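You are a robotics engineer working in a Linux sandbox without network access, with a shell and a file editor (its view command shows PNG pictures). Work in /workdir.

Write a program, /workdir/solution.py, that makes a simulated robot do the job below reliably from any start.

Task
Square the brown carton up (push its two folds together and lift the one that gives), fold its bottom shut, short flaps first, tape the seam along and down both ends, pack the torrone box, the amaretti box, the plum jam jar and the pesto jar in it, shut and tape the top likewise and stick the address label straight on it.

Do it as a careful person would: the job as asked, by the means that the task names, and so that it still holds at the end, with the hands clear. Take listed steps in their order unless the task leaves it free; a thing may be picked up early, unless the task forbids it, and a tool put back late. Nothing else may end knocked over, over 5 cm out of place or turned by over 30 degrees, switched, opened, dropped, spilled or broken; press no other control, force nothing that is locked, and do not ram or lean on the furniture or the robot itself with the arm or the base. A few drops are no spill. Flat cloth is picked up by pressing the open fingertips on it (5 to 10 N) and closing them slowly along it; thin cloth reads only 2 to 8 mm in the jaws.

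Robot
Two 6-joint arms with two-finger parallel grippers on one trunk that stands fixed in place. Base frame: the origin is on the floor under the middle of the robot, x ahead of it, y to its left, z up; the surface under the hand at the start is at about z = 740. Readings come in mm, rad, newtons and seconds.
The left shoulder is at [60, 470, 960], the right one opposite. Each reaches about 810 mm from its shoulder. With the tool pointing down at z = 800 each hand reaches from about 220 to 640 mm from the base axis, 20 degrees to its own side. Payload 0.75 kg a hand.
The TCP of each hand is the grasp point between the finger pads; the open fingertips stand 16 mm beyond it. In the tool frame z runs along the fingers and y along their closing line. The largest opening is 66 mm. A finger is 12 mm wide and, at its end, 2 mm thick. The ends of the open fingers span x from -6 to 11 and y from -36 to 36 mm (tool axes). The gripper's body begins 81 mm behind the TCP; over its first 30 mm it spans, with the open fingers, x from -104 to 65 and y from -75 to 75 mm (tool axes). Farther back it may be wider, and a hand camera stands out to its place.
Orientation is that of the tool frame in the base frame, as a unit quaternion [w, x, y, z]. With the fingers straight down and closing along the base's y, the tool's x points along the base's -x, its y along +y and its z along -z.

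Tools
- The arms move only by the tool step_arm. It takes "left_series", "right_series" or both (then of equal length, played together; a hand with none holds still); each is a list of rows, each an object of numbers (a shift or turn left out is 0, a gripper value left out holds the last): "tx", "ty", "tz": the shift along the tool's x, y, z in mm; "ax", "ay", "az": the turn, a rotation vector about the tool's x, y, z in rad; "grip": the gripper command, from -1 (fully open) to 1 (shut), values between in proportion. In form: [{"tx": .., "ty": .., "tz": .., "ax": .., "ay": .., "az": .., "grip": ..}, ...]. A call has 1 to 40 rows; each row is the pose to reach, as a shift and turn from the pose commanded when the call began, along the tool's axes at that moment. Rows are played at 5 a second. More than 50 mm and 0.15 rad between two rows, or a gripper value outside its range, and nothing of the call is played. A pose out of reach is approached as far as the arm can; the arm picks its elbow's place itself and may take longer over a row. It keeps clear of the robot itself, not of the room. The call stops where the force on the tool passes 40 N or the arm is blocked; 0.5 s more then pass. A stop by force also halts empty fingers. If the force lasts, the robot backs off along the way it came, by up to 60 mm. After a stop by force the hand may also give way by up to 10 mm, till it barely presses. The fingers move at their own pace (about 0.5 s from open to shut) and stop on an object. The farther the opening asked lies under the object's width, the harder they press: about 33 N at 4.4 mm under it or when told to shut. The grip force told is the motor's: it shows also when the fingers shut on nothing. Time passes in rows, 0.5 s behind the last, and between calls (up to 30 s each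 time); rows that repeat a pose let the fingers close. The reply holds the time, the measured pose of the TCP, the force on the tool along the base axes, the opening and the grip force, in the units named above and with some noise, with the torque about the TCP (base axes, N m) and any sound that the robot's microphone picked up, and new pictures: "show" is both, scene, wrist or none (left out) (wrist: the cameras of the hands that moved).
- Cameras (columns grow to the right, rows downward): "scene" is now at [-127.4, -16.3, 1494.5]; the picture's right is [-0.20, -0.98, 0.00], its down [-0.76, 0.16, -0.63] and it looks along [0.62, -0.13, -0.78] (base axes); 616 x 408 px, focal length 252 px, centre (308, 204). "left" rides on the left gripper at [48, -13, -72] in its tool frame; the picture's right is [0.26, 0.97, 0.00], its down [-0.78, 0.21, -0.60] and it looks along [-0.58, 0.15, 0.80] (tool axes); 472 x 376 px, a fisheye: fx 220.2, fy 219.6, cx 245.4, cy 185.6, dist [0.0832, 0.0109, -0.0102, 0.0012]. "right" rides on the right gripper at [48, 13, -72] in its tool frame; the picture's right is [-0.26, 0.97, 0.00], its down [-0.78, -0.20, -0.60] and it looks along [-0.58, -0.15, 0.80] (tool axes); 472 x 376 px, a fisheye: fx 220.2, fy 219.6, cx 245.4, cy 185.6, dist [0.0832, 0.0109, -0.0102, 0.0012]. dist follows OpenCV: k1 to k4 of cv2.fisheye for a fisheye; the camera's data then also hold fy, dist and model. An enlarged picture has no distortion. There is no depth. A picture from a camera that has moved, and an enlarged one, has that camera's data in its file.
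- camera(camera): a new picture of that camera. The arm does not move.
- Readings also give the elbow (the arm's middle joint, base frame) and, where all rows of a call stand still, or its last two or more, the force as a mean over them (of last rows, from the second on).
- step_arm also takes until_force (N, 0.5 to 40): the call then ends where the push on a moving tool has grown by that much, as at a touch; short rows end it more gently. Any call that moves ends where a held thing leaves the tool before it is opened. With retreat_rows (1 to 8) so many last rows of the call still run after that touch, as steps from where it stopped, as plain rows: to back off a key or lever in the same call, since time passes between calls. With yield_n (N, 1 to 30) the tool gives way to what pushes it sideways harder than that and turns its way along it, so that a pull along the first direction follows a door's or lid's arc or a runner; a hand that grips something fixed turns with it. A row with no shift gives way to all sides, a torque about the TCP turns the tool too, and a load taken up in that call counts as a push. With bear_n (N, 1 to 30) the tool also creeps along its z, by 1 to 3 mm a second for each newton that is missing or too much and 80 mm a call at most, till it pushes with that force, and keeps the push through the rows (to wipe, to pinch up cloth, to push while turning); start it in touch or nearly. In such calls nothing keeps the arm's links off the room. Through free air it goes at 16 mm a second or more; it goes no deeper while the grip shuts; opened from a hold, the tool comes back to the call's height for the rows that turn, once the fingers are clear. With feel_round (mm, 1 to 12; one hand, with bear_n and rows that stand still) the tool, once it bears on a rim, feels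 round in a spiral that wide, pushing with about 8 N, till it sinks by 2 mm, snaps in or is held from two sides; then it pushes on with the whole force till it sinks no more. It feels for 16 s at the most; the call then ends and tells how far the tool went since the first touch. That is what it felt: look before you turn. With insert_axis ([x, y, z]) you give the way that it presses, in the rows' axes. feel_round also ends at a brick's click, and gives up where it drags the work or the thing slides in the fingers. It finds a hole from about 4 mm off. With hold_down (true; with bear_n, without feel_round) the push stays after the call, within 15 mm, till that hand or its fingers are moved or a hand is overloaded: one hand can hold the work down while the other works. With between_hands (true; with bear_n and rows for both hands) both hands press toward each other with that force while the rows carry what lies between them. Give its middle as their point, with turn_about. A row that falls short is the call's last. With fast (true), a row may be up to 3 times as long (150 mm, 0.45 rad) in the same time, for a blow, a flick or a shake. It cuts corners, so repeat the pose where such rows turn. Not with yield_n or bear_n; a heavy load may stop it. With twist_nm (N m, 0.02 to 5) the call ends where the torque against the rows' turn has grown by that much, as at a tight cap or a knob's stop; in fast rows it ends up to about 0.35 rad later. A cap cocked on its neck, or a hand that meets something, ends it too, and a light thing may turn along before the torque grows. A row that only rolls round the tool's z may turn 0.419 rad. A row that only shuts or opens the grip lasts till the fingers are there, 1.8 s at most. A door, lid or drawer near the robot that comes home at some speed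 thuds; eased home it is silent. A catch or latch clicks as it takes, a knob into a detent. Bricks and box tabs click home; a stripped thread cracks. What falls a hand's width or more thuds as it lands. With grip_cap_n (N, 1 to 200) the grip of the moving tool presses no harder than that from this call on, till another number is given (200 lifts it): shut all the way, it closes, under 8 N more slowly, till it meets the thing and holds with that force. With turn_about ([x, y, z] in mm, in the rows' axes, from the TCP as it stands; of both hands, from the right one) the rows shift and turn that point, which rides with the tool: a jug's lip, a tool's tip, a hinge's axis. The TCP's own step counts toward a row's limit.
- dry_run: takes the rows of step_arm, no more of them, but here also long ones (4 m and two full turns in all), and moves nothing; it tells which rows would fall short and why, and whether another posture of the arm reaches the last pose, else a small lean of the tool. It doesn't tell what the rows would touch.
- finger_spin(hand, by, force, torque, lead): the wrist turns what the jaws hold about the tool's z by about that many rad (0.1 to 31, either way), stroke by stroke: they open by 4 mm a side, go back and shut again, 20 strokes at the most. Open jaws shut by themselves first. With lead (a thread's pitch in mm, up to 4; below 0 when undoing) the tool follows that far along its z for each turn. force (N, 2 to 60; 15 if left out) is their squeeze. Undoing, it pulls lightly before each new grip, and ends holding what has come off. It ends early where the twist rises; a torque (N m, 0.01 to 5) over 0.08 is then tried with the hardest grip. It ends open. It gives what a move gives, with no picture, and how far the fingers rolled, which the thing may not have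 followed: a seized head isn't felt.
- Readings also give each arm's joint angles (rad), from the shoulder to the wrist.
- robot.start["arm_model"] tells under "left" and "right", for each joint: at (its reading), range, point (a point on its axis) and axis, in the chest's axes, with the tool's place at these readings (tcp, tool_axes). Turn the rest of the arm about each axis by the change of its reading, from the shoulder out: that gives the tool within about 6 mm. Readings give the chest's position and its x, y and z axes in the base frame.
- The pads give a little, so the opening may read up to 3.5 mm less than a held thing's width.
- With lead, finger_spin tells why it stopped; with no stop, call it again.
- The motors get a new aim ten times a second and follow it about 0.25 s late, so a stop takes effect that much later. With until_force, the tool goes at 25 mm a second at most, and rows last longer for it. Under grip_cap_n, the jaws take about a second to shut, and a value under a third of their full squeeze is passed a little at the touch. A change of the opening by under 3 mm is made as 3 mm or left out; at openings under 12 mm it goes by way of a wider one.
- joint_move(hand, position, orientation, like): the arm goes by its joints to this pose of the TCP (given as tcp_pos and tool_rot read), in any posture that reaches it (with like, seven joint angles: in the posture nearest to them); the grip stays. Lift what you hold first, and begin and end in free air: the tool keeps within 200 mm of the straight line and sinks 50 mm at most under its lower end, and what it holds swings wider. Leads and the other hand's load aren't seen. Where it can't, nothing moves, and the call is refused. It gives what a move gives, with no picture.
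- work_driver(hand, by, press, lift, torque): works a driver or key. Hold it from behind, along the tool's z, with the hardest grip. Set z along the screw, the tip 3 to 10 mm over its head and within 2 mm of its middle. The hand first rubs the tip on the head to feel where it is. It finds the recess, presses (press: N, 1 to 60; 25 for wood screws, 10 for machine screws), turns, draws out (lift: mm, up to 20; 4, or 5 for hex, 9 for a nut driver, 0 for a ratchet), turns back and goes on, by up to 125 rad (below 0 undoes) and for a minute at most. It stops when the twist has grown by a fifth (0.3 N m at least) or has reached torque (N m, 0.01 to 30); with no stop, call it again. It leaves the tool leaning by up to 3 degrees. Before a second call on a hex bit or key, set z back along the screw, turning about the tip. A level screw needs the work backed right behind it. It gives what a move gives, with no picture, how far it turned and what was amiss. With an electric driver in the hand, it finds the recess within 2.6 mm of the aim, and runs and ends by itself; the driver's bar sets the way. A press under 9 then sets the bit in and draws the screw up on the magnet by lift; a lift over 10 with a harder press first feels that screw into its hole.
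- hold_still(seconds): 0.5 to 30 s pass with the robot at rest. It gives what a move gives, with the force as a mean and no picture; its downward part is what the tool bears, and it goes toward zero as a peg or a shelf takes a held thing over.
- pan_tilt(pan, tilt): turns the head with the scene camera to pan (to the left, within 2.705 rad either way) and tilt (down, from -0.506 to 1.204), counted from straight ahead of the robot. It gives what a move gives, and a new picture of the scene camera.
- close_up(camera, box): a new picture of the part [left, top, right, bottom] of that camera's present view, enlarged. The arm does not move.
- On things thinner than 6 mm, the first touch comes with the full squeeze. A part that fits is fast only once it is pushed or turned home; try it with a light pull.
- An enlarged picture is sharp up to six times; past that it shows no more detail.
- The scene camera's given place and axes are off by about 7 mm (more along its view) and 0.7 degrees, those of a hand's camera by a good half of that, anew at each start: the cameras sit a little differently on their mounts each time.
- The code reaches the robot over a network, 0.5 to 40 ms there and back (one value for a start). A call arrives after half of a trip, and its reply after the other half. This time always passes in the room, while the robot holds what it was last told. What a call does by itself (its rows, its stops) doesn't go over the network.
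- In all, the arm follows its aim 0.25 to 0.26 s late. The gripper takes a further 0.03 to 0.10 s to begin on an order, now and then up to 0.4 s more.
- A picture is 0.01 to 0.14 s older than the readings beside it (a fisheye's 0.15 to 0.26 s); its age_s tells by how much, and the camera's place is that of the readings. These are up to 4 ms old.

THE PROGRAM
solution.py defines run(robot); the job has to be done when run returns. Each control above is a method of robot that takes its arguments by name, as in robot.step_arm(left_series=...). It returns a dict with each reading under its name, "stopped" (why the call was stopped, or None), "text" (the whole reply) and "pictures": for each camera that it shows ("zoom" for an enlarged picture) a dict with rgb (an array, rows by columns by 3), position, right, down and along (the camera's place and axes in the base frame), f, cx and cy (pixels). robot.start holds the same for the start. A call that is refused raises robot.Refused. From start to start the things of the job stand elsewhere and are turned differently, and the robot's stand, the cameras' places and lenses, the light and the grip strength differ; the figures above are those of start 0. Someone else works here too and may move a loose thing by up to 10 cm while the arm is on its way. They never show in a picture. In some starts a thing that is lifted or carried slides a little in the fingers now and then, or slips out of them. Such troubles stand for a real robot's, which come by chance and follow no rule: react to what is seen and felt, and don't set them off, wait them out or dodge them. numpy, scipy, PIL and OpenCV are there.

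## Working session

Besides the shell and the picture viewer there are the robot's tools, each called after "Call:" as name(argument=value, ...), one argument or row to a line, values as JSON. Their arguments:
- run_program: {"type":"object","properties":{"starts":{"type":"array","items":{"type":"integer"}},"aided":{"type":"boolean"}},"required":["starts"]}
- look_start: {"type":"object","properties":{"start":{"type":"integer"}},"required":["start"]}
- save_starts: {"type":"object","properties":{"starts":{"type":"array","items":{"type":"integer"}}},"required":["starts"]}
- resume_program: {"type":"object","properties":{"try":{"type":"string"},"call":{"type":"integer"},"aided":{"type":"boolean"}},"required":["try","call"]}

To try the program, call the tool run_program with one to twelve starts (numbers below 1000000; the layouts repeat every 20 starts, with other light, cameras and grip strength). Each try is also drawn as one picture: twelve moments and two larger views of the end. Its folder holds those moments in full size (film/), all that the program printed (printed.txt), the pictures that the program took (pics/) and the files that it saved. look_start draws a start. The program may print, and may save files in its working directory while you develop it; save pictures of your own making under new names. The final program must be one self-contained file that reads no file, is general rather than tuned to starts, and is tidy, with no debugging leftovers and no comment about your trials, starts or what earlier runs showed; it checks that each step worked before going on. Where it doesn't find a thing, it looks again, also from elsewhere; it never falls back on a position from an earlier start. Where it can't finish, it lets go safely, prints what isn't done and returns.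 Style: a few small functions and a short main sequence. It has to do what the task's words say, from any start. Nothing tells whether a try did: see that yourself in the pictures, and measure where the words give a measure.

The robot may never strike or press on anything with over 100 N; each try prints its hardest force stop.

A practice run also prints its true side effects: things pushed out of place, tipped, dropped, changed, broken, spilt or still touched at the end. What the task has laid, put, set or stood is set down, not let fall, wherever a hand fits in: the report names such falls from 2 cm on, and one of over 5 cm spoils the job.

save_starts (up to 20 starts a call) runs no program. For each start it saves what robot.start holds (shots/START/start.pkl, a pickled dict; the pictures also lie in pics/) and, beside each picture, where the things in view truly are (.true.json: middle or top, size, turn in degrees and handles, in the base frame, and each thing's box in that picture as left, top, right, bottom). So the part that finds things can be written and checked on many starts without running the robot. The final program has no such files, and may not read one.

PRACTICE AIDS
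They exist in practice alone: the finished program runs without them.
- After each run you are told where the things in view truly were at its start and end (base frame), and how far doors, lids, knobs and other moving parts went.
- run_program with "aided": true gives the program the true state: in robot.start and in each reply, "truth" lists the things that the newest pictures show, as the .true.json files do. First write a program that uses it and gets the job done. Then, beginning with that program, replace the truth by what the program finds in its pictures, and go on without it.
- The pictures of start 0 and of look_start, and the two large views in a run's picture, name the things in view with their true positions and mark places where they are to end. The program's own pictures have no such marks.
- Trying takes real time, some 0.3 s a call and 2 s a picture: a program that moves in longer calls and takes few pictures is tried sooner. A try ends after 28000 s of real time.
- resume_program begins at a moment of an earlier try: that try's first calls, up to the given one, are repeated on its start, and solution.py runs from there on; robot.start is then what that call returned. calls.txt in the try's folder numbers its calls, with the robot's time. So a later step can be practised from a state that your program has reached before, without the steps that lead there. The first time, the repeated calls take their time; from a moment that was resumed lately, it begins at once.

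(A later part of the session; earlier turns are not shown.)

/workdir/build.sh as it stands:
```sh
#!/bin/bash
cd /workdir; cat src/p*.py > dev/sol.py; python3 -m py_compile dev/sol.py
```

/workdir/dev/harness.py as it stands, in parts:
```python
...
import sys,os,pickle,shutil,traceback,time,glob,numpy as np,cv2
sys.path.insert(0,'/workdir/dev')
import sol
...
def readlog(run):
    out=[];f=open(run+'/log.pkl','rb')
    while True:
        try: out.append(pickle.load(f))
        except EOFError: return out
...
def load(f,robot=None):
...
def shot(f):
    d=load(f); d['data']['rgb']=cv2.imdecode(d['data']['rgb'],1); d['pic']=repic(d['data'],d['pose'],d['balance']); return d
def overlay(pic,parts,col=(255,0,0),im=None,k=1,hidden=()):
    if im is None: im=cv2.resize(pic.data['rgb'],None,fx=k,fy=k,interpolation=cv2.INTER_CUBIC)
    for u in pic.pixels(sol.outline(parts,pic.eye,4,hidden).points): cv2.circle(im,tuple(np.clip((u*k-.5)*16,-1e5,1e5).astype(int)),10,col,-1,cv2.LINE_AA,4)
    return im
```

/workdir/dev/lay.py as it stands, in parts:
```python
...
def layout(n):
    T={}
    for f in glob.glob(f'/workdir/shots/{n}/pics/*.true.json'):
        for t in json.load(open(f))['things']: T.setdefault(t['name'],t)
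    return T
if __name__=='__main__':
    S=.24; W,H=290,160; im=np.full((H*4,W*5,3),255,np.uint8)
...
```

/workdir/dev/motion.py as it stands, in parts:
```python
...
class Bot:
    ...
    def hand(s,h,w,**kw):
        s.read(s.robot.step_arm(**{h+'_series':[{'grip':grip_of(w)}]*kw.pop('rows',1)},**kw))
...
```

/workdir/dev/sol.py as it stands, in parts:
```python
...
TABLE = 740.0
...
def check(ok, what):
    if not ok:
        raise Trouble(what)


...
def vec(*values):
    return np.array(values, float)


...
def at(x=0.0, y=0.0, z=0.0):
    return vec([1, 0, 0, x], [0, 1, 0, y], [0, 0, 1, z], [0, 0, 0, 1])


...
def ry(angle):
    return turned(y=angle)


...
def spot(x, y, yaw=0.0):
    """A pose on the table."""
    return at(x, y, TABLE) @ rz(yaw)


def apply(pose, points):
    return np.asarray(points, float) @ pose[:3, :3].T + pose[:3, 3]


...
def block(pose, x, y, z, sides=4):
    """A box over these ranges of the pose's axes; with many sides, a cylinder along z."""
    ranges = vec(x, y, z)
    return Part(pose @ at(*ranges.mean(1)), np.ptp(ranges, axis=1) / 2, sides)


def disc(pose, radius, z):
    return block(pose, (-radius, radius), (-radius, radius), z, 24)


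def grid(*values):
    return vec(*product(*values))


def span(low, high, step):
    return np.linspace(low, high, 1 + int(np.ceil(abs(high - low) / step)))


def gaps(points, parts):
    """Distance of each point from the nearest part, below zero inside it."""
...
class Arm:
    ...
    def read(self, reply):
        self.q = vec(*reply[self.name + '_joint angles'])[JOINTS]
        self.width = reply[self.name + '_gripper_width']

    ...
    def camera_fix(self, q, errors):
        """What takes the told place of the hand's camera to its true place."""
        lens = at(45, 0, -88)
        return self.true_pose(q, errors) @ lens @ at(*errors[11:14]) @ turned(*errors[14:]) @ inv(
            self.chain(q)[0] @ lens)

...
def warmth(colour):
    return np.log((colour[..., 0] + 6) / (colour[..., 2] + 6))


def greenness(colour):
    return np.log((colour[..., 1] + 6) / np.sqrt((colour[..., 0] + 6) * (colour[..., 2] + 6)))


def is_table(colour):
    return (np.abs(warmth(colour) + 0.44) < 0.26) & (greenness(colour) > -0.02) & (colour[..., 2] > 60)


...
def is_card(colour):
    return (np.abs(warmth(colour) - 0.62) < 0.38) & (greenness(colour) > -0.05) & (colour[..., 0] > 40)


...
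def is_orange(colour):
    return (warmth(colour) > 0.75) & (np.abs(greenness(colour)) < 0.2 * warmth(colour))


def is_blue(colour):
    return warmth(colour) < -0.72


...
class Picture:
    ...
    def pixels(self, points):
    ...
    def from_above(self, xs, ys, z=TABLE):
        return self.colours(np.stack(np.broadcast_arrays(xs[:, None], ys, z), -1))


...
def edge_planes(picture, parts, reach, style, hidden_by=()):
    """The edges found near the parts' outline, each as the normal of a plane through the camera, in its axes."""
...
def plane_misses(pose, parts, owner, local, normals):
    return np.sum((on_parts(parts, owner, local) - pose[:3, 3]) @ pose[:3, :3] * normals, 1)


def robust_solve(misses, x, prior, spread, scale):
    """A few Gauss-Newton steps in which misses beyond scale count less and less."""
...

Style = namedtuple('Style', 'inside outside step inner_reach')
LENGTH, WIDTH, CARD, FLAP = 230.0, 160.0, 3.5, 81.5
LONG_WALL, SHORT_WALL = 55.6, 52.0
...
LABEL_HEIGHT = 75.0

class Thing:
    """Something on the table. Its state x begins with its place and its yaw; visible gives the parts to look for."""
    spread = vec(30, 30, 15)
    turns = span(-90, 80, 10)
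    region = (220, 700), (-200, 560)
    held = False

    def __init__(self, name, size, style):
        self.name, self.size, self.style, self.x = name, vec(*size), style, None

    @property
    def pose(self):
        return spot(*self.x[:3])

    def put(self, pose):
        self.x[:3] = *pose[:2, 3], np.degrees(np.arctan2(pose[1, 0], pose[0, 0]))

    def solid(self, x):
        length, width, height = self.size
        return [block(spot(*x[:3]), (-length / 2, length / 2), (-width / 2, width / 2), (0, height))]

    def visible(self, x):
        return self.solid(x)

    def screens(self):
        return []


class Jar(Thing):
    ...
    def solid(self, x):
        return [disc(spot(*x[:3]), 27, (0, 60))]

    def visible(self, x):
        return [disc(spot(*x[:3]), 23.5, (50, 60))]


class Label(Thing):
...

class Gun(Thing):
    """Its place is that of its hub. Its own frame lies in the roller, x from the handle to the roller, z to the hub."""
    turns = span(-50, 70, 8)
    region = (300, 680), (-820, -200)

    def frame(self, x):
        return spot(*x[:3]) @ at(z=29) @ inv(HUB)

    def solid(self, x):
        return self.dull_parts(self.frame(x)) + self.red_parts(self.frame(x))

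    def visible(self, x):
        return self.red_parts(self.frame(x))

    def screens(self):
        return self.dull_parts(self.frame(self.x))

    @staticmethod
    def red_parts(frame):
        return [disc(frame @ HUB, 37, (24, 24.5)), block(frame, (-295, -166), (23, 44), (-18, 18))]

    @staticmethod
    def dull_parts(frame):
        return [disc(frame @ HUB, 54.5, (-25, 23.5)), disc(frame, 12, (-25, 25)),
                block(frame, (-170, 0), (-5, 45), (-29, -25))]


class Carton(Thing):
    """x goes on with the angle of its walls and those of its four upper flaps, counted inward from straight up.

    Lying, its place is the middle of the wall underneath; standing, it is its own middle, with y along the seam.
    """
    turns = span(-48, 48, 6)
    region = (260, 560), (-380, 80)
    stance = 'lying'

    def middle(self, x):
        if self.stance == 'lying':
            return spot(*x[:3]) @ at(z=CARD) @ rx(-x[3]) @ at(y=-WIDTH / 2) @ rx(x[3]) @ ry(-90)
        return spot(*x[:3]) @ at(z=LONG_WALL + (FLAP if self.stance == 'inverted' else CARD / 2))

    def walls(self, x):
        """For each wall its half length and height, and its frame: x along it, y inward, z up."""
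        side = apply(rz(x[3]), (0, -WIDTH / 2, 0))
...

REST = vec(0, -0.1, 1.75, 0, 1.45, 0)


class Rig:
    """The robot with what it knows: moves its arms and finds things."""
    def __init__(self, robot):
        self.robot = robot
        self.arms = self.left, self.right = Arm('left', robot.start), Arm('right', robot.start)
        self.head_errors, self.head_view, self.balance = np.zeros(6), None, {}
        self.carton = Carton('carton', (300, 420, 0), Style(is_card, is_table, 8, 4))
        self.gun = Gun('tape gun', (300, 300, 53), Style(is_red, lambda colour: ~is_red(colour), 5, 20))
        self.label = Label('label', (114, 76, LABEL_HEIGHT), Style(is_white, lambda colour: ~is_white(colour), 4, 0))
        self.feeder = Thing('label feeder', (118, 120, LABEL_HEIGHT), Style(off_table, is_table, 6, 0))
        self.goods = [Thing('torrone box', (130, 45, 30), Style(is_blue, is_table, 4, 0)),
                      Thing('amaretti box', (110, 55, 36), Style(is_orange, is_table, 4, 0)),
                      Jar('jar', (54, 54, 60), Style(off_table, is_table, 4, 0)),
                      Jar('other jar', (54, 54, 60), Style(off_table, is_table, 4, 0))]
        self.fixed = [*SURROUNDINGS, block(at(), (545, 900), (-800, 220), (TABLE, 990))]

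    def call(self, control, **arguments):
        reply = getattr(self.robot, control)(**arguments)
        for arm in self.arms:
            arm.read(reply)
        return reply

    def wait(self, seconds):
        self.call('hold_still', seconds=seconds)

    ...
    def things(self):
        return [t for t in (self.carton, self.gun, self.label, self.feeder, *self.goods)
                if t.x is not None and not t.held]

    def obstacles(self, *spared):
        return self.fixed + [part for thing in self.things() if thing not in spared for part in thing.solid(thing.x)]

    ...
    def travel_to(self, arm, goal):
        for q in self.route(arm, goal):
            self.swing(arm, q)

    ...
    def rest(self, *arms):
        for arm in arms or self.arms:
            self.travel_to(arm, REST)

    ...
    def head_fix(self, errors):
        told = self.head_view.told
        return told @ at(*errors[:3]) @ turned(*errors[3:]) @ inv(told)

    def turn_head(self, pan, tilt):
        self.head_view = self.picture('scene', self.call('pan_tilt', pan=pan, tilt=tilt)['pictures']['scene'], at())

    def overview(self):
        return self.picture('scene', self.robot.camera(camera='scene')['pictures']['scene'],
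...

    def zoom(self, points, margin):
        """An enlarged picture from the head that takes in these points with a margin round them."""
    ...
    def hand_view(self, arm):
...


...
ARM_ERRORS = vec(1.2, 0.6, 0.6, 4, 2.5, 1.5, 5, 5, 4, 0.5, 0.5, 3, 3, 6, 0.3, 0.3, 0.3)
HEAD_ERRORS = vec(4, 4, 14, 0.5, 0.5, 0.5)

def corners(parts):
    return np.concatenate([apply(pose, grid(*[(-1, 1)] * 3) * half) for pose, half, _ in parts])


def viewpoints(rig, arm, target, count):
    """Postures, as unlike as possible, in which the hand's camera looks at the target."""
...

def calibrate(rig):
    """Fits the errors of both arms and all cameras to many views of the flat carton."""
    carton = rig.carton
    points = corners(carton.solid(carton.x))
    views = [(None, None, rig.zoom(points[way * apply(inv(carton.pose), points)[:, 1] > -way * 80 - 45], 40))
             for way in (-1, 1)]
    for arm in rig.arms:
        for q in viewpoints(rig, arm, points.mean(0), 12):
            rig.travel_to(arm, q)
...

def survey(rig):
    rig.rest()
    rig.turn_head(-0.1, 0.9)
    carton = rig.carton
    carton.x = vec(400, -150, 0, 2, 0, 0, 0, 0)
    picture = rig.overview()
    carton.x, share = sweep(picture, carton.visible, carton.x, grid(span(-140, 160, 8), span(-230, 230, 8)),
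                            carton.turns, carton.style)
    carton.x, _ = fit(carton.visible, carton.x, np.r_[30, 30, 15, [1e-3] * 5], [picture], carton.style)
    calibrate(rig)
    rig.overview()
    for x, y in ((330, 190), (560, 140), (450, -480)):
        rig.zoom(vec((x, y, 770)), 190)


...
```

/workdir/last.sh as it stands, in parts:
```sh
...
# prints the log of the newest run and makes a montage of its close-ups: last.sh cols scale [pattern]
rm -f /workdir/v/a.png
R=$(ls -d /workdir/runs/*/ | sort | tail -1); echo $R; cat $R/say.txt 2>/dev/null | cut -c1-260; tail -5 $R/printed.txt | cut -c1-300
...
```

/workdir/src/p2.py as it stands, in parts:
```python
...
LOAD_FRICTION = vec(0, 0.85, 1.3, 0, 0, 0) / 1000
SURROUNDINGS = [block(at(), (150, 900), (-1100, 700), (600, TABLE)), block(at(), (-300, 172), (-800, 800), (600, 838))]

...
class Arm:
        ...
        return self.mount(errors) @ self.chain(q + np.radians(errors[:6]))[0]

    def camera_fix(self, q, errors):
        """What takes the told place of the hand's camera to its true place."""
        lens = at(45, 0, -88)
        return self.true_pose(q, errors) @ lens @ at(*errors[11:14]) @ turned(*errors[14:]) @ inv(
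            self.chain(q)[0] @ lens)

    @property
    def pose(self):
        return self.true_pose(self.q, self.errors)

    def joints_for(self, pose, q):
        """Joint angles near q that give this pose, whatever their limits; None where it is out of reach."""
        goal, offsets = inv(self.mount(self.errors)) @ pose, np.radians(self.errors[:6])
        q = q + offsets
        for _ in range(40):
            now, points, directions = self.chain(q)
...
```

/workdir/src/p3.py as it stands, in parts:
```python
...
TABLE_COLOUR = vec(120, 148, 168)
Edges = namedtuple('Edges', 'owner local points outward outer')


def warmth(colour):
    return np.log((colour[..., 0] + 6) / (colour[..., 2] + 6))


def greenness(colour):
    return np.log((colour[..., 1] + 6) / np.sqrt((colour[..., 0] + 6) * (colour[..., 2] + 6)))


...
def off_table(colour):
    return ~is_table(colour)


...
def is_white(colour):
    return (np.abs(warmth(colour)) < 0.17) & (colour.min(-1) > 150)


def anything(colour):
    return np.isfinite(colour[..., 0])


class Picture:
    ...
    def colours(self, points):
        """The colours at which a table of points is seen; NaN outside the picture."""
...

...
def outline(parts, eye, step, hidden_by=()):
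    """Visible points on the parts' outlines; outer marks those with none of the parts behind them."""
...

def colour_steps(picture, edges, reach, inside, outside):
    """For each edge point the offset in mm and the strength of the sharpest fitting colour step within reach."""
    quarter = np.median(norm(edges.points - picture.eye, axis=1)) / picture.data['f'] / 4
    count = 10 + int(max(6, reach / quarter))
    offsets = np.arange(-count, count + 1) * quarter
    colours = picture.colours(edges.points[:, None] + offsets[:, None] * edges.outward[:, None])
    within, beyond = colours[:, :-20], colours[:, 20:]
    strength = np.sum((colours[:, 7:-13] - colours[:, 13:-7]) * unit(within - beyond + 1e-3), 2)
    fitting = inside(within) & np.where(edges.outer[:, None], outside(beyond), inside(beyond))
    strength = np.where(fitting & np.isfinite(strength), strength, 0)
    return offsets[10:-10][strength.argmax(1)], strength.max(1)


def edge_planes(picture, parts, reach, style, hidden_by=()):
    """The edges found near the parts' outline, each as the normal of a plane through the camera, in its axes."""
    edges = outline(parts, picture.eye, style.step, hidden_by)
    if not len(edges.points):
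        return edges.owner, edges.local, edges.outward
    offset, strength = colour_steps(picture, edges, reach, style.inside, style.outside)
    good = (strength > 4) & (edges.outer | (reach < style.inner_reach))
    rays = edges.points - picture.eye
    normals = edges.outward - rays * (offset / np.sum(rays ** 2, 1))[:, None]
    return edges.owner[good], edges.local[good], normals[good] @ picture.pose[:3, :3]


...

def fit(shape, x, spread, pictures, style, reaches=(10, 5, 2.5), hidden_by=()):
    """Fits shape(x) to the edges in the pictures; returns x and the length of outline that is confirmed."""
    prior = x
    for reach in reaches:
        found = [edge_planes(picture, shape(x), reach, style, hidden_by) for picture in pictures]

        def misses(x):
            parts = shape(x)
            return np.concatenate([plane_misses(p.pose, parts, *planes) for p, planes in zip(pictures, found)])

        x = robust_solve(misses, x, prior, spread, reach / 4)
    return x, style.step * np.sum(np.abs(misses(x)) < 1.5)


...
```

```bash
cd /workdir && python3 - <<'E'
s=open('src/p6.py').read()
a=s.index("def calibrate(rig):"); b=s.index("def survey(rig):")
s=s[:a]+'''def gather_views(rig):
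    """Pictures of the flat carton: both halves from the head, and many from each hand, with its arm and joints."""
    points = corners(rig.carton.solid(rig.carton.x))
    along = apply(inv(rig.carton.pose), points)[:, 1]
    views = [(None, None, rig.zoom(points[half], 40)) for half in (along > -125, along < -35)]
    for arm in rig.arms:
        for q in viewpoints(rig, arm, points.mean(0), 12):
            rig.travel_to(arm, q)
            rig.wait(0.5)
            views.append((arm, arm.q, rig.hand_view(arm)))
        rig.rest(arm)
    return views


def calibrate(rig, views):
    """Fits the errors of both arms and of all cameras, so that the views agree on where the carton lies."""
    carton = rig.carton

    def unpack(x):
        errors = {None: x[3:9], rig.left: x[9:26], rig.right: x[26:]}
        fixes = [arm.camera_fix(q, errors[arm]) if arm else rig.head_fix(errors[None]) for arm, q, _ in views]
        return carton.solid(np.r_[x[:3], carton.x[3:]]), [fix @ view[2].told for fix, view in zip(fixes, views)]

    def misses(x):
        parts, poses = unpack(x)
        return 2 * np.concatenate([plane_misses(pose, parts, *planes) for pose, planes in zip(poses, found)])

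    x = prior = np.r_[carton.x[:3], np.zeros(40)]
    for reach in (32, 20, 10, 5, 3):
        parts, poses = unpack(x)
        for (_, _, picture), pose in zip(views, poses):
            picture.pose = pose
        found = [edge_planes(view[2], parts, reach, carton.style._replace(inner_reach=0)) for view in views]
        x = robust_solve(misses, x, prior, np.r_[30, 30, 5, HEAD_ERRORS, ARM_ERRORS, ARM_ERRORS], reach / 2)
    carton.x[:3], rig.head_errors, rig.left.errors, rig.right.errors = np.split(x, (3, 9, 26))
    check(len(misses(x)) > 50 * len(views) and np.mean(np.abs(misses(x)) < 3) > 0.9, 'the views do not agree')


'''+s[b:].replace("calibrate(rig)","calibrate(rig, gather_views(rig))")
open('src/p6.py','w').write(s)
E
./build.sh; cat > dev/tcal.py <<'E'
import sys; sys.path[:0]=['/workdir/dev']
from harness import *
from sol import *
def views_of(run):
    S=[shot(f) for f in sorted(glob.glob(run+'/shots/*.pkl'))]; rig=S[2]['rig']; rig.head_view=S[0]['pic']; V=[]
    for d in S[2:28]:
        arm={'left':rig.left,'right':rig.right}.get(d['camera']); V.append((arm,getattr(d['rig'],d['camera']).q if arm else None,d['pic']))
    return rig,V
if __name__=='__main__':
  ims=[]
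  for n in sys.argv[1:]:
    rig,V=views_of(f'/workdir/runs/056_start{n}'); t=time.time()
    try: calibrate(rig,V); ok='ok'
    except Trouble: ok='BAD'
    P=rig.carton.solid(rig.carton.x); st=rig.carton.style._replace(inner_reach=0); R=[plane_misses(v[2].pose,P,*edge_planes(v[2],P,3,st)) for v in V]; r=np.concatenate(R)
    print(n,ok,'%.1fs'%(time.time()-t),len(r),'<1.5: %.2f'%np.mean(abs(r)<1.5),'med %.2f mean %.2f'%(np.median(abs(r)),r.mean()),[len(x) for x in R])
    k=int(np.argmin([len(x) for x in R])); p=V[k][2]; im=overlay(p,P); m=is_table(p.image)*1+is_card(p.image)*2; ims.append(cv2.resize(np.hstack([im,np.uint8([[0,0,0],[0,0,255],[255,200,0],[255,255,255]])[m]]),(780,310)))
  cv2.imwrite('/workdir/v/a.png',np.vstack([np.hstack(ims[i:i+2]) for i in range(0,len(ims)//2*2,2)][:2])[:,:,::-1])
E
python3 dev/tcal.py 1 2 6 11 12 19
```

```text
1 BAD 5.9s 3688 <1.5: 0.89 med 0.50 mean 0.10 [127, 134, 121, 133, 117, 183, 163, 144, 142, 146, 142, 152, 141, 153, 136, 171, 144, 144, 122, 95, 163, 131, 161, 117, 151, 155]
2 BAD 6.0s 3636 <1.5: 0.90 med 0.45 mean 0.12 [131, 155, 137, 116, 153, 172, 142, 146, 140, 143, 141, 145, 128, 148, 143, 125, 134, 135, 117, 156, 122, 179, 98, 132, 151, 147]
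6 BAD 6.0s 3378 <1.5: 0.88 med 0.48 mean 0.11 [92, 110, 139, 129, 132, 138, 108, 152, 123, 148, 169, 153, 64, 96, 97, 137, 157, 147, 150, 200, 98, 63, 170, 121, 138, 147]
11 BAD 6.4s 3556 <1.5: 0.85 med 0.49 mean 0.06 [119, 123, 134, 158, 152, 144, 147, 142, 154, 154, 148, 158, 167, 149, 142, 129, 139, 135, 148, 110, 177, 106, 73, 143, 107, 98]
12 ok 6.2s 3768 <1.5: 0.92 med 0.46 mean 0.11 [135, 159, 123, 142, 151, 150, 153, 151, 155, 135, 143, 161, 118, 150, 147, 164, 140, 144, 143, 146, 134, 153, 182, 151, 106, 132]
19 ok 6.1s 3222 <1.5: 0.93 med 0.42 mean 0.09 [122, 110, 118, 130, 140, 101, 144, 127, 127, 118, 147, 135, 122, 138, 139, 129, 93, 111, 102, 120, 165, 106, 107, 102, 149, 120]
```

View /workdir/v/a.png

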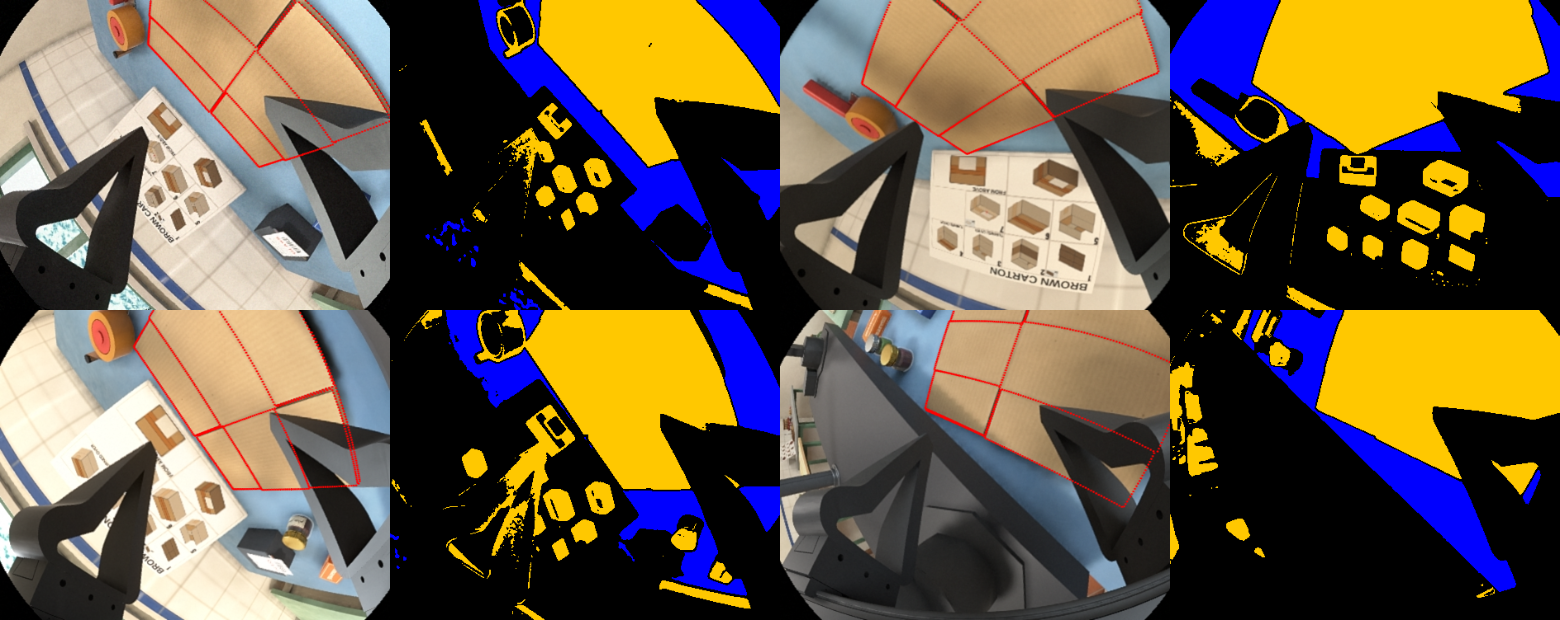

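```bash
cd /workdir && python3 - <<'E'
s=open('src/p6.py').read()
s=s.replace("""    check(len(misses(x)) > 50 * len(views) and np.mean(np.abs(misses(x)) < 3) > 0.9, 'the views do not agree')
""","""    agreeing = [np.sum(np.abs(plane_misses(pose, parts, *planes)) < 2) > 40 for pose, planes in zip(poses, found)]
    check(np.mean(agreeing) > 0.9, 'the views of the flat carton do not agree')
""")
open('src/p6.py','w').write(s)
E
./build.sh; cat > /tmp/t.py <<'E'
import sys; sys.path[:0]=['/workdir/dev']
from harness import *
from sol import *
from lay import layout
rows=[]
for n in (1,2,3,6,9,11,12,16,18,19):
    T=layout(n); F=sorted(glob.glob(f'/workdir/runs/056_start{n}/shots/*.pkl')); S=[shot(f) for f in F[1:28]]; row=[]; txt=''
    for k in ('plum jam jar','pesto jar'):
        c=vec(*T[k]['centre'][:2],800); best=sorted(S,key=lambda d:-d['data']['f']/norm(d['pic'].eye-c)*(np.all(abs(d['pic'].pixels(c)-[d['data']['cx'],d['data']['cy']])<170)))
        for d in (S[0],best[0],best[1]):
            p=d['pic']; row.append(np.nan_to_num(p.from_above(c[0]-span(-50,50,1.3),c[1]-span(-50,50,1.3),800)).clip(0,255).astype(np.uint8)); m=np.median(p.from_above(c[0]-span(-12,12,2),c[1]-span(-12,12,2),800).reshape(-1,3),0); txt+='%4.0f %5.2f %5.2f |'%(m[1],warmth(m),greenness(m))
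    print(n,len(F),txt); rows.append(np.hstack(row))
cv2.imwrite('/workdir/v/a.png',np.vstack([np.hstack(rows[i:i+2]) for i in range(0,10,2)])[:,:,::-1])
E
python3 /tmp/t.py
```

```text
1 28  257  0.01  0.04 | 128  1.01  0.28 | 158  0.92  0.30 | 254  0.01  0.04 | 133  0.17  0.04 |  58  0.08  0.00 |
2 28  232  0.63  0.28 | 248 -0.11 -0.03 |  98  1.08  0.27 | 214 -0.02  0.03 | 156  0.13  0.00 | 110  0.22  0.01 |
3 32  180  0.90  0.29 | 116  0.48  0.18 | 149 -0.28  0.04 | 211  0.05  0.03 | 165 -0.30  0.05 |  82  0.20  0.04 |
6 28  254 -0.03  0.01 | 108  0.96  0.28 | 254 -0.02  0.00 | 214 -0.01  0.03 |  98  0.07  0.03 | 126  0.26  0.05 |
9 32  185  0.79  0.27 |  89  1.11  0.31 | 181  0.94  0.28 | 145  0.03  0.01 | 240 -0.11 -0.02 |  79  0.03  0.03 |
11 28  253  0.36  0.13 | 121 -0.30  0.05 |  96 -0.11 -0.01 | 251  0.03  0.02 |  26  0.11  0.04 | 123 -0.18  0.04 |
12 32  257  0.32  0.18 | nan   nan   nan | 258  0.33  0.18 | 192  0.04  0.03 | 161 -0.30  0.04 |  37  0.11  0.02 |
16 32  200  0.71  0.26 | 141  1.04  0.30 | 169  0.75  0.30 | 182  0.02  0.02 | 147  0.13  0.03 |  38  0.17  0.02 |
18 32  254  0.22  0.11 |  79  0.00  0.02 | 236  0.31  0.16 | 254  0.02  0.02 | 137  0.09  0.03 | 175  0.09  0.03 |
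19 32  119  1.06  0.28 | 120  1.08  0.29 | 139 -0.31  0.03 | 165  0.15  0.03 | 209  0.14  0.03 | 128 -0.03  0.02 |
```

View /workdir/v/a.png

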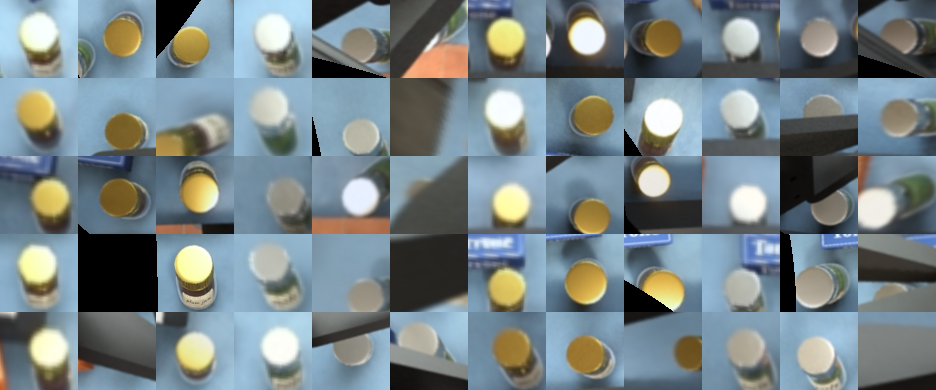

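```bash
cd /workdir && cat > /tmp/t.py <<'E'
import sys; sys.path[:0]=['/workdir/dev']
from harness import *
from sol import *
for n in (1,2,3,6,9,11,12,16,18,19):
    T={}
    for l in readlog(f'/workdir/runs/056_start{n}'):
        for t in l[3].get('truth',[]): T[t['name']]=t
    t=T.get('leaflet'); print(n,t and {k:v for k,v in t.items() if k not in('name','box')},[k for k in T if 'carton' not in k][7:])
E
python3 /tmp/t.py
```

```text
1 None []
2 {'centre': [735.0, -236.0, 873.0], 'size': [420.0, 193.0, 265.0], 'yaw': -90.0, 'tilt': 0, 'foot_top_z': [740.0, 1005.0]} ['leaflet']
3 None []
6 {'centre': [625.0, -162.0, 873.0], 'size': [420.0, 193.0, 265.0], 'yaw': -95.0, 'tilt': 0, 'foot_top_z': [740.0, 1005.0]} ['red tape gun']
9 {'centre': [762.0, -164.0, 873.0], 'size': [420.0, 193.0, 265.0], 'yaw': -97.0, 'tilt': 0, 'foot_top_z': [740.0, 1005.0]} ['leaflet']
11 {'centre': [711.0, -356.0, 873.0], 'size': [420.0, 193.0, 265.0], 'yaw': -92.0, 'tilt': 0, 'foot_top_z': [740.0, 1005.0]} ['leaflet']
12 {'centre': [812.0, -299.0, 873.0], 'size': [420.0, 193.0, 265.0], 'yaw': -94.0, 'tilt': 0, 'foot_top_z': [740.0, 1005.0]} ['leaflet']
16 {'centre': [716.0, -300.0, 873.0], 'size': [420.0, 193.0, 265.0], 'yaw': -94.0, 'tilt': 0, 'foot_top_z': [740.0, 1005.0]} ['red tape gun']
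18 None []
19 {'centre': [737.0, -245.0, 873.0], 'size': [420.0, 193.0, 265.0], 'yaw': -90.0, 'tilt': 0, 'foot_top_z': [740.0, 1005.0]} ['leaflet']
```

```bash
cd /workdir && python3 - <<'E'
s=open('src/p3.py').read()
s=s.replace('''def anything(colour):
    return np.isfinite(colour[..., 0])
''','''def is_lid(colour):
    return (warmth(colour) > -0.16) & (colour[..., 1] > 70)


def anything(colour):
    return np.isfinite(colour[..., 0])
''')
s=s.replace("(np.abs(warmth(colour)) < 0.17) & (colour.min(-1) > 150)","(np.abs(warmth(colour) - 0.05) < 0.2) & (colour.min(-1) > 140)")
a=s.index("def fit(shape")
s=s[:a]+'''def fit(shape, x, spread, pictures, style, hidden_by, reaches=(14, 7, 3.5, 2.5)):
    """Fits shape(x) to the edges in the pictures; returns x and the share of its visible outline that is confirmed."""
    def misses(x):
        parts = shape(x)
        return np.concatenate([plane_misses(picture.pose, parts, *planes) for picture, planes in zip(pictures, found)])

    prior = x
    for reach in reaches:
        found = [edge_planes(picture, shape(x), reach, style, hidden_by) for picture in pictures]
        x = robust_solve(misses, x, prior, spread, reach / 4)
    confirmed, expected = 0, 0
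    for picture in pictures:
        edges = outline(shape(x), picture.eye, style.step, hidden_by)
        offset, strength = colour_steps(picture, edges, 4, style)
        confirmed += np.sum(edges.outer & (strength > 4) & (np.abs(offset) < 2.5))
        expected += np.sum(edges.outer & anything(picture.colours(edges.points[None])[0]))
    return x, confirmed / max(expected, 25)


def sweep(picture, shape, x, places, turns, style):
    """Tries shape(x) at these places with these yaws, and returns the x at which its outline suits best."""
    options = []
    for turn in turns:
        trial = np.r_[places.mean(0), turn, x[3:]]
        edges = outline(shape(trial), picture.eye, 2 * style.step)
        points, outward = edges.points[edges.outer], edges.outward[edges.outer] * style.step
        moved = points + np.c_[places - trial[:2], np.zeros(len(places))][:, None]
        score = np.mean([style.inside(picture.colours(moved - margin * outward))
                         & style.around(picture.colours(moved + margin * outward)) for margin in (0.75, 1.75)], (0, 2))
        options.append((score.max(), np.r_[places[score.argmax()], trial[2:]]))
    return max(options, key=lambda option: option[0])[1]


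'''
s=s.replace("def colour_steps(picture, edges, reach, inside, outside):","def colour_steps(picture, edges, reach, style):").replace("fitting = inside(within) & np.where(edges.outer[:, None], outside(beyond), inside(beyond))","fitting = style.inside(within) & np.where(edges.outer[:, None], style.around(beyond), style.inside(beyond))").replace("colour_steps(picture, edges, reach, style.inside, style.outside)","colour_steps(picture, edges, reach, style)")
s=s.replace('''    if not len(edges.points):
        return edges.owner, edges.local, edges.outward
''','')
s=s.replace('''    quarter = np.median(norm(edges.points - picture.eye, axis=1)) / picture.data['f'] / 4
''','''    check(len(edges.points), 'a thing is hidden')
    quarter = np.median(norm(edges.points - picture.eye, axis=1)) / picture.data['f'] / 4
''')
s=s.replace('''Edges = namedtuple('Edges', 'owner local points outward outer')
''','''Edges = namedtuple('Edges', 'owner local points outward outer')


class Style(namedtuple('Style', 'inside outside step inner_reach', defaults=(None, 4, 0))):
    """How a thing looks: its colours, those beside it (None: any other), the spacing of points on its outline,
    and within what reach the edges between its own parts are trusted."""

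    def around(self, colour):
        return self.outside(colour) if self.outside else anything(colour) & ~self.inside(colour)
''')
s=s.replace("    return ~is_table(colour)","    return anything(colour) & ~is_table(colour)")
open('src/p3.py','w').write(s)

s=open('src/p4.py').read()
s=s.replace("Style = namedtuple('Style', 'inside outside step inner_reach')\n","")
a=s.index("class Thing:"); b=s.index("    @property\n    def pose")
s=s[:a]+'''class Thing:
    """Something on the table. Its state x begins with its place and its yaw.

    solid gives the room that it takes up, visible the parts to look for, screens those that may hide them.
    """
    spread = vec(30, 30, 15)
    turns = span(-90, 80, 10)
    region = (205, 680), (-220, 560)
    enough = 0.4
    held = False

    def __init__(self, name, style, size=(0, 0, 0)):
        self.name, self.style, self.size, self.x = name, style, vec(*size), None

    def first_guess(self):
        return np.zeros(3)

'''+s[b:]
s=s.replace("    def screens(self):\n        return []","    def screens(self, x):\n        return []").replace("""    def screens(self):
        return self.dull_parts(self.frame(self.x))""","""    def screens(self, x):
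        return self.dull_parts(self.frame(x))""")
s=s.replace("[disc(spot(*x[:3]), 23.5, (50, 60))]","[disc(spot(*x[:3]), 23.5, (59.5, 60))]")
s=s.replace('''class Gun(Thing):''','''class Feeder(Thing):
    turns = span(-45, 40, 8)
    region = (430, 740), (-100, 350)


class Leaflet(Thing):
    """The sheet that leans at the back of the table; its place is the middle of its foot."""
    turns = span(-15, 15, 5)
    region = (480, 840), (-480, 120)
    enough = 0.15

    def solid(self, x):
        return [block(spot(*x[:3]) @ ry(27), (0, 100), (-210, 210), (0, 297))]

    def visible(self, x):
        return [block(spot(*x[:3]) @ ry(27), (0, 2), (-210, 210), (0, 120))]


class Gun(Thing):''')
s=s.replace("""    turns = span(-48, 48, 6)
    region = (260, 560), (-380, 80)
    stance = 'lying'
""","""    spread = vec(30, 30, 15, 1e-3, 1e-3, 1e-3, 1e-3, 1e-3)
    turns = span(-48, 48, 6)
    region = (260, 560), (-380, 80)
    enough = 0.45
    stance = 'lying'

    def first_guess(self):
        return vec(0, 0, 0, 2, 0, 0, 0, 0)
""")
s=s.replace("""    turns = span(-50, 70, 8)
    region = (300, 680), (-820, -200)
""","""    turns = span(-50, 70, 6)
    region = (320, 700), (-820, -200)
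""")
open('src/p4.py','w').write(s)

s=open('src/p5.py').read()
a=s.index("        self.carton = Carton("); b=s.index("    def call(")
s=s[:a]+'''        self.carton = Carton('carton', Style(is_card, is_table, 8, 4))
        self.gun = Gun('tape gun', Style(is_red, None, 5, 20))
        self.label = Label('label', Style(is_white))
        self.feeder = Feeder('label feeder', Style(off_table, is_table, 6), (118, 120, LABEL_HEIGHT))
        self.leaflet = Leaflet('leaflet', Style(is_lid, is_table, 10))
        self.goods = [Thing('torrone box', Style(is_blue), (130, 45, 30)),
                      Thing('amaretti box', Style(is_orange), (110, 55, 36)),
                      Jar('first jar', Style(is_lid), (54, 54, 60)), Jar('second jar', Style(is_lid), (54, 54, 60))]

'''+s[b:]
s=s.replace("""        return [t for t in (self.carton, self.gun, self.label, self.feeder, *self.goods)
                if t.x is not None and not t.held]
""","""        return [thing for thing in (self.carton, self.gun, self.label, self.feeder, self.leaflet, *self.goods)
                if thing.x is not None and not thing.held]
""").replace("return self.fixed + [part for thing in self.things() if thing not in spared for part in thing.solid(thing.x)]","return [TABLE_TOP, TRUNK, *self.solids(*spared)]")
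s=s.replace("    def obstacles(self, *spared):","""    def solids(self, *spared):
        return [part for thing in self.things() if thing not in spared for part in thing.solid(thing.x)]

    def obstacles(self, *spared):""")
s=s.rstrip('\n')+'''

    def measure(self, thing, x, picture):
        """Fits the thing from x on in a picture, and takes the result over if the picture bears it out."""
        hidden_by = [TRUNK, *self.left.parts(), *self.right.parts(), *thing.screens(x)]
        try:
            x, share = fit(thing.visible, x, thing.spread, [picture], thing.style, hidden_by)
        except Trouble:
            return False
        if share >= thing.enough:
            thing.x = x
        return share >= thing.enough

    def search(self, thing, picture, x, region, turns):
        """The likeliest state of the thing in a region, leaving out where other things are."""
        places = grid(*(span(*ends, thing.style.step * 1.25) for ends in region))
        points = np.c_[places, np.full(len(places), TABLE + 10)]
        others = self.solids(thing, self.label, self.feeder) if thing is self.label else self.solids(thing)
        places = places[gaps(points, others) > 8]
        if thing in self.goods:
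            places = places[self.has_colour(thing, picture, places)]
        return sweep(picture, thing.visible, x, places, turns, thing.style) if len(places) else x

    @staticmethod
    def has_colour(thing, picture, places):
        points = np.c_[places, np.full(len(places), TABLE + thing.size[2])]
        return thing.style.inside(picture.colours(points[:, None] + grid((-12, 0, 12), (-12, 0, 12), [0]))).mean(1) > 0.3

    def look_near(self, thing, x, arm=None):
        """Looks for the thing close to x, from the head or from a hand."""
        picture = self.hand_view(arm) if arm else self.zoom(corners(thing.visible(x)), 50)
        turns = [0] if len(thing.turns) == 1 else x[2] + span(-12, 12, 4)
        return self.measure(thing, self.search(thing, picture, x, x[:2, None] + (-30, 30), turns), picture)

    def look_round(self, thing):
        """Looks for the thing round where it last was, then wherever it may be."""
        picture, x = self.overview(), thing.first_guess() if thing.x is None else thing.x
        near = [] if thing.x is None else [(x[:2, None] + (-140, 140), x[2] + vec(*thing.turns))]
        return any(self.look_near(thing, self.search(thing, picture, x, region, turns))
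                   for region, turns in [*near, (thing.region, thing.turns)])

    def find(self, thing):
        """Finds the thing; if need be with the head turned elsewhere. Returns how far it is from where it was."""
        before = thing.x
        found = before is not None and self.look_near(thing, before) or self.look_round(thing)
        if not found:
            self.turn_head(np.arctan2(np.mean(thing.region[1]), 550), 1.0)
            found = self.look_round(thing)
            self.turn_head(*HEAD)
        check(found, f'the {thing.name} is not to be seen')
        return np.inf if before is None else norm(thing.x[:2] - before[:2]) + abs(thing.x[2] - before[2])


'''
s=s.replace("REST = vec(0, -0.1, 1.75, 0, 1.45, 0)","REST = vec(0, -0.1, 1.75, 0, 1.45, 0)\nHEAD = -0.1, 0.9")
open('src/p5.py','w').write(s)
s=open('src/p2.py').read()
s=s.replace("SURROUNDINGS = [block(at(), (150, 900), (-1100, 700), (600, TABLE)), block(at(), (-300, 172), (-800, 800), (600, 838))]","TABLE_TOP = block(at(), (150, 900), (-1100, 700), (600, TABLE))\nTRUNK = block(at(), (-300, 172), (-800, 800), (600, 838))")
open('src/p2.py','w').write(s)
s=open('src/p6.py').read()
c='''def corners(parts):
    return np.concatenate([apply(pose, grid(*[(-1, 1)] * 3) * half) for pose, half, _ in parts])


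'''
s=s.replace(c,''); t=open('src/p1.py').read(); open('src/p1.py','w').write(t+c)
a=s.index("def survey(rig):")
s=s[:a]+'''def table_edges(rig):
    """x of the table's near edge, as far as the trunk lets it be seen, and y of its left edge."""
    picture, xs, ys = rig.overview(), span(180, 330, 3), span(200, 700, 4)
    near = xs[np.argmax(is_table(picture.from_above(xs, span(-650, 340, 6))).mean(1) > 0.3)]
    left = ys[::-1][np.argmax(is_table(picture.from_above(span(290, 520, 6), ys[::-1])).mean(0) > 0.5)]
    return near if near > 238 else 195, left


def survey(rig):
    rig.rest()
    rig.turn_head(*HEAD)
    rig.find(rig.carton)
    rig.find(rig.leaflet)
    calibrate(rig, gather_views(rig))
    check(rig.find(rig.carton) < 5, 'the carton was moved while it was measured')
    for thing in (rig.leaflet, rig.gun, rig.feeder, rig.label, *rig.goods):
        rig.find(thing)
    rig.near_edge, rig.left_edge = table_edges(rig)


STEPS = [('survey the table', survey)]
'''
open('src/p6.py','w').write(s)
E
./build.sh; cat > dev/tfind.py <<'E'
"""finds everything offline in an overview, with zooms cut from the best recorded picture"""
import sys; sys.path[:0]=['/workdir/dev']
from harness import *
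from sol import *
from lay import layout
ims=[]
for n in sys.argv[1:]:
    F=sorted(glob.glob(f'/workdir/runs/056_start{n}/shots/*.pkl')); S=[shot(f) for f in F[:2]+F[28:]]; T=layout(int(n)); rig=S[-1]['rig'] if len(S)>2 else S[1]['rig']
    new=Rig(type('R',(),{'start':pickle.load(open(f'/workdir/shots/{n}/start.pkl','rb'))})); new.arms=new.left,new.right=rig.arms
    ov=S[2 if len(S)>2 else 1]['pic']; Z=[d['pic'] for d in S[3:]]; new.overview=lambda:ov; new.turn_head=lambda *a:0
    new.zoom=lambda P,m:next((z for z in Z if np.all(abs(z.pixels(P)-[308,204])<[305,200])),ov)
    log=[]; f0=sol.__dict__.setdefault('fit0',sol.fit)
    def f(*a,**k): r=f0(*a,**k); log.append(round(r[1],2)); return r
    sol.fit=f; out=[]; t=time.time(); im=None
    for th in (new.carton,new.leaflet,new.gun,new.feeder,new.label,*new.goods):
        log.clear()
        try: new.find(th)
        except Trouble: out.append(f'{th.name[:6]} NONE {log}'); continue
        c=[v for k,v in T.items() if th.name.split()[-1] in k.split()[-1]]; c=min(c,key=lambda v:norm(vec(*v.get('centre',[0,0])[:2])-th.x[:2])) if c else None
        out.append(f"{th.name[:4]} {(th.x[:2]-c['centre'][:2]).round().astype(int) if c else th.x.round()} {np.array(log)*10}".replace('np.float64','')); im=overlay(ov,th.visible(th.x),im=im,k=2)
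    print(n,'%.0fs'%(time.time()-t),table_edges(new),' '.join(out)); ims.append(im[150:600,330:1080])
cv2.imwrite('/workdir/v/a.png',np.vstack([np.hstack(ims[i:i+2]) for i in range(0,len(ims)//2*2,2)][:2])[:,:,::-1])
E
python3 dev/tfind.py 1 2 11 16 3 6 9 12 18 19 | sed 's/np.float64//g; s/  */ /g'
```

```text
1 2s ((252.0), (544.0)) cart [13 -2] [7.6] leaf [ 766. -151. 2.] [5.] tape [ 601. -459. 10.] [6.4] labe [22 4] [7.1] labe [11 1] [8.1] torron NONE [(0.1), (0.1)] amar [9 1] [6.5] firs [ 8 -1] [8.4] seco [-27 -7] [6.2]
2 2s (195, (444.0)) cart [ 1 -1] [7.8] leaf [ 644. -238. -0.] [4.3] tape [ 483. -523. 29.] [6.5] labe [13 1] [7.7] labe [3 0] [9.1] torron NONE [] amar [3 0] [9.2] firs [3 0] [9.] seco [3 1] [8.6]
11 3s (195, (380.0)) cart [-18 -4] [5.6] leaf [ 593. -343. -2.] [4.8] tape [ 430. -593. 5.] [5.5] label NONE [(0.39), (0.39)] labe [-22 -8] [9.7] torron NONE [] amaret NONE [(0.37), (0.37)] firs [-11 -9] [8.6] seco [-10 -6] [8.6]
16 3s (195, (452.0)) cart [-1 2] [9.6] leaf [ 626. -289. -4.] [5.] tape [ 422. -556. 20.] [6.7] labe [0 4] [7.8] labe [0 4] [9.6] torron NONE [(0.32), (0.32)] amaret NONE [(0.35), (0.35)] firs [-4 3] [9.6] seco [-3 2] [8.]
3 3s (195, (448.0)) cart [-3 -2] [9.1] leaf [ 670. -138. -1.] [4.1] tape [ 477. -542. -3.] [7.4] label NONE [(0.3), (0.3)] labe [ 0 -1] [9.6] torron NONE [(0.16), (0.16)] amaret NONE [(0.37), (0.37)] firs [-1 0] [10.] seco [-40 -14] [5.4]
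6 2s (195, (496.0)) cart [10 5] [5.5] leaf [ 544. -148. -5.] [5.6] tape [ 488. -475. 5.] [6.5] labe [20 5] [6.1] labe [10 4] [9.5] torron NONE [] amar [-47 274] [4.4] firs [11 2] [8.8] seco [-27 -3] [6.4]
9 2s (195, (544.0)) cart [-4 -2] [8.8] leaf [ 667. -153. -7.] [5.5] tape [ 466. -463. 31.] [7.8] labe [-5 -1] [6.6] labe [-3 -1] [9.6] torron NONE [] amar [-3 0] [9.5] firs [-4 1] [9.8] seco [-36 -18] [6.6]
12 2s ((240.0), (492.0)) cart [-4 -5] [9.1] leaf [ 717. -296. -4.] [5.] tape [ 477. -496. 16.] [7.8] labe [ 6 -3] [7.7] labe [-3 -2] [9.6] torron NONE [(0.24), (0.24)] amar [-4 -3] [9.9] firs [-5 -2] [10.] seco [-43 -20] [6.8]
18 2s ((246.0), (544.0)) cart [ 5 -1] [7.8] leaf [ 741. -199. 2.] [5.] tape [ 538. -435. -3.] [7.7] labe [ 4 -1] [6.2] labe [6 0] [9.6] torron NONE [(0.1), (0.1)] amar [6 0] [9.6] firs [5 1] [10.] seco [-33 -7] [5.]
19 2s (195, (504.0)) cart [2 4] [9.2] leaf [ 648. -239. 0.] [5.2] tape [ 398. -522. 1.] [7.4] labe [13 9] [7.7] labe [3 6] [9.6] torron NONE [] amar [3 6] [9.7] firs [-30 -13] [6.6] seco [-39 -10] [6.4]
```

```bash
cd /workdir && cat > /tmp/t.py <<'E'
import sys; sys.path[:0]=['/workdir/dev']
from harness import *
from sol import *
from lay import layout
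rows=[]
for n in (1,2,3,6,9,11,12,16,18,19):
    T=layout(n); F=sorted(glob.glob(f'/workdir/runs/056_start{n}/shots/*.pkl')); S=[shot(f) for f in ([F[1]] if len(F)<30 else [F[29]])]; row=[]; txt=''
    for k,z in (('torrone box',770),('amaretti box',776)):
        c=vec(*T[k]['centre'][:2],z)
        for d in S:
            p=d['pic']; im=np.nan_to_num(p.from_above(c[0]-span(-75,75,1),c[1]-span(-85,85,1),z)); m=is_table(im)*1+(is_blue(im)|is_orange(im))*2
            row+=[im.clip(0,255).astype(np.uint8),np.uint8([[0,0,0],[0,0,255],[255,200,0],[255,255,255]])[m]]; v=im[60:90,70:100].reshape(-1,3); w=warmth(v); v=v[np.argsort(-abs(w))[len(v)//5]]; txt+='%s %5.2f %5.2f |'%(v.round(),warmth(v),greenness(v))
    t=p.from_above(span(260,520,5),span(-20,330,5)).reshape(-1,3); t=t[is_table(t)]; print(n,txt,np.percentile(warmth(t),[1,10,50,90,99])*100,np.percentile(greenness(t),[2,50,98])*100); rows.append(np.hstack(row))
cv2.imwrite('/workdir/v/a.png',np.vstack([np.hstack(rows[i:i+2]) for i in range(0,10,2)])[:,:,::-1])
E
python3 /tmp/t.py
```

```text
1 [111. 142. 200.] -0.57 -0.05 |[242. 181. 115.]  0.72  0.07 | [-38.4 -34.8 -31.5 -27.6 -20.2] [0.5 4.4 5.4]
2 [ 85. 103. 145.] -0.51 -0.08 |[214. 110.  55.]  1.28  0.01 | [-36.2 -34.4 -32.7 -30.6 -22.3] [-0.1  3.4  4.7]
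3 [101. 131. 192.] -0.61 -0.06 |[252. 152.  92.]  0.97 -0.01 | [-45.9 -38.1 -34.3 -28.8 -21.4] [0.8 4.3 5.7]
6 [ 94. 120. 173.] -0.59 -0.06 |[248. 159.  94.]  0.93  0.03 | [-44.2 -37.  -32.1 -26.3 -19.1] [-0.8  4.1  6. ]
9 [ 67.  91. 150.] -0.77 -0.09 |[235. 119.  47.]  1.51  0.10 | [-37.7 -35.3 -33.  -29.7 -22.3] [1.2 4.  5.6]
11 [116. 138. 185.] -0.44 -0.06 |[243. 136.  79.]  1.08 -0.02 | [-36.6 -34.2 -32.4 -30.1 -24.9] [1.1 3.7 4.6]
12 [ 81. 115. 184.] -0.78 -0.06 |[253. 139.  69.]  1.23  0.03 | [-39.3 -37.2 -34.5 -31.8 -20.7] [2.2 4.6 5.6]
16 [102. 144. 227.] -0.77 -0.05 |[249. 166. 107.]  0.82  0.02 | [-38.4 -36.3 -33.6 -29.6 -23.4] [1.3 4.1 5.6]
18 [ 93. 128. 197.] -0.71 -0.06 |[255. 155.  88.]  1.02  0.03 | [-38.  -35.  -31.4 -26.7 -22. ] [2.  4.1 5.6]
19 [ 90. 124. 198.] -0.76 -0.07 |[251. 141.  68.]  1.25  0.07 | [-37.6 -35.  -32.3 -29.1 -20.9] [0.  3.3 4.6]
```

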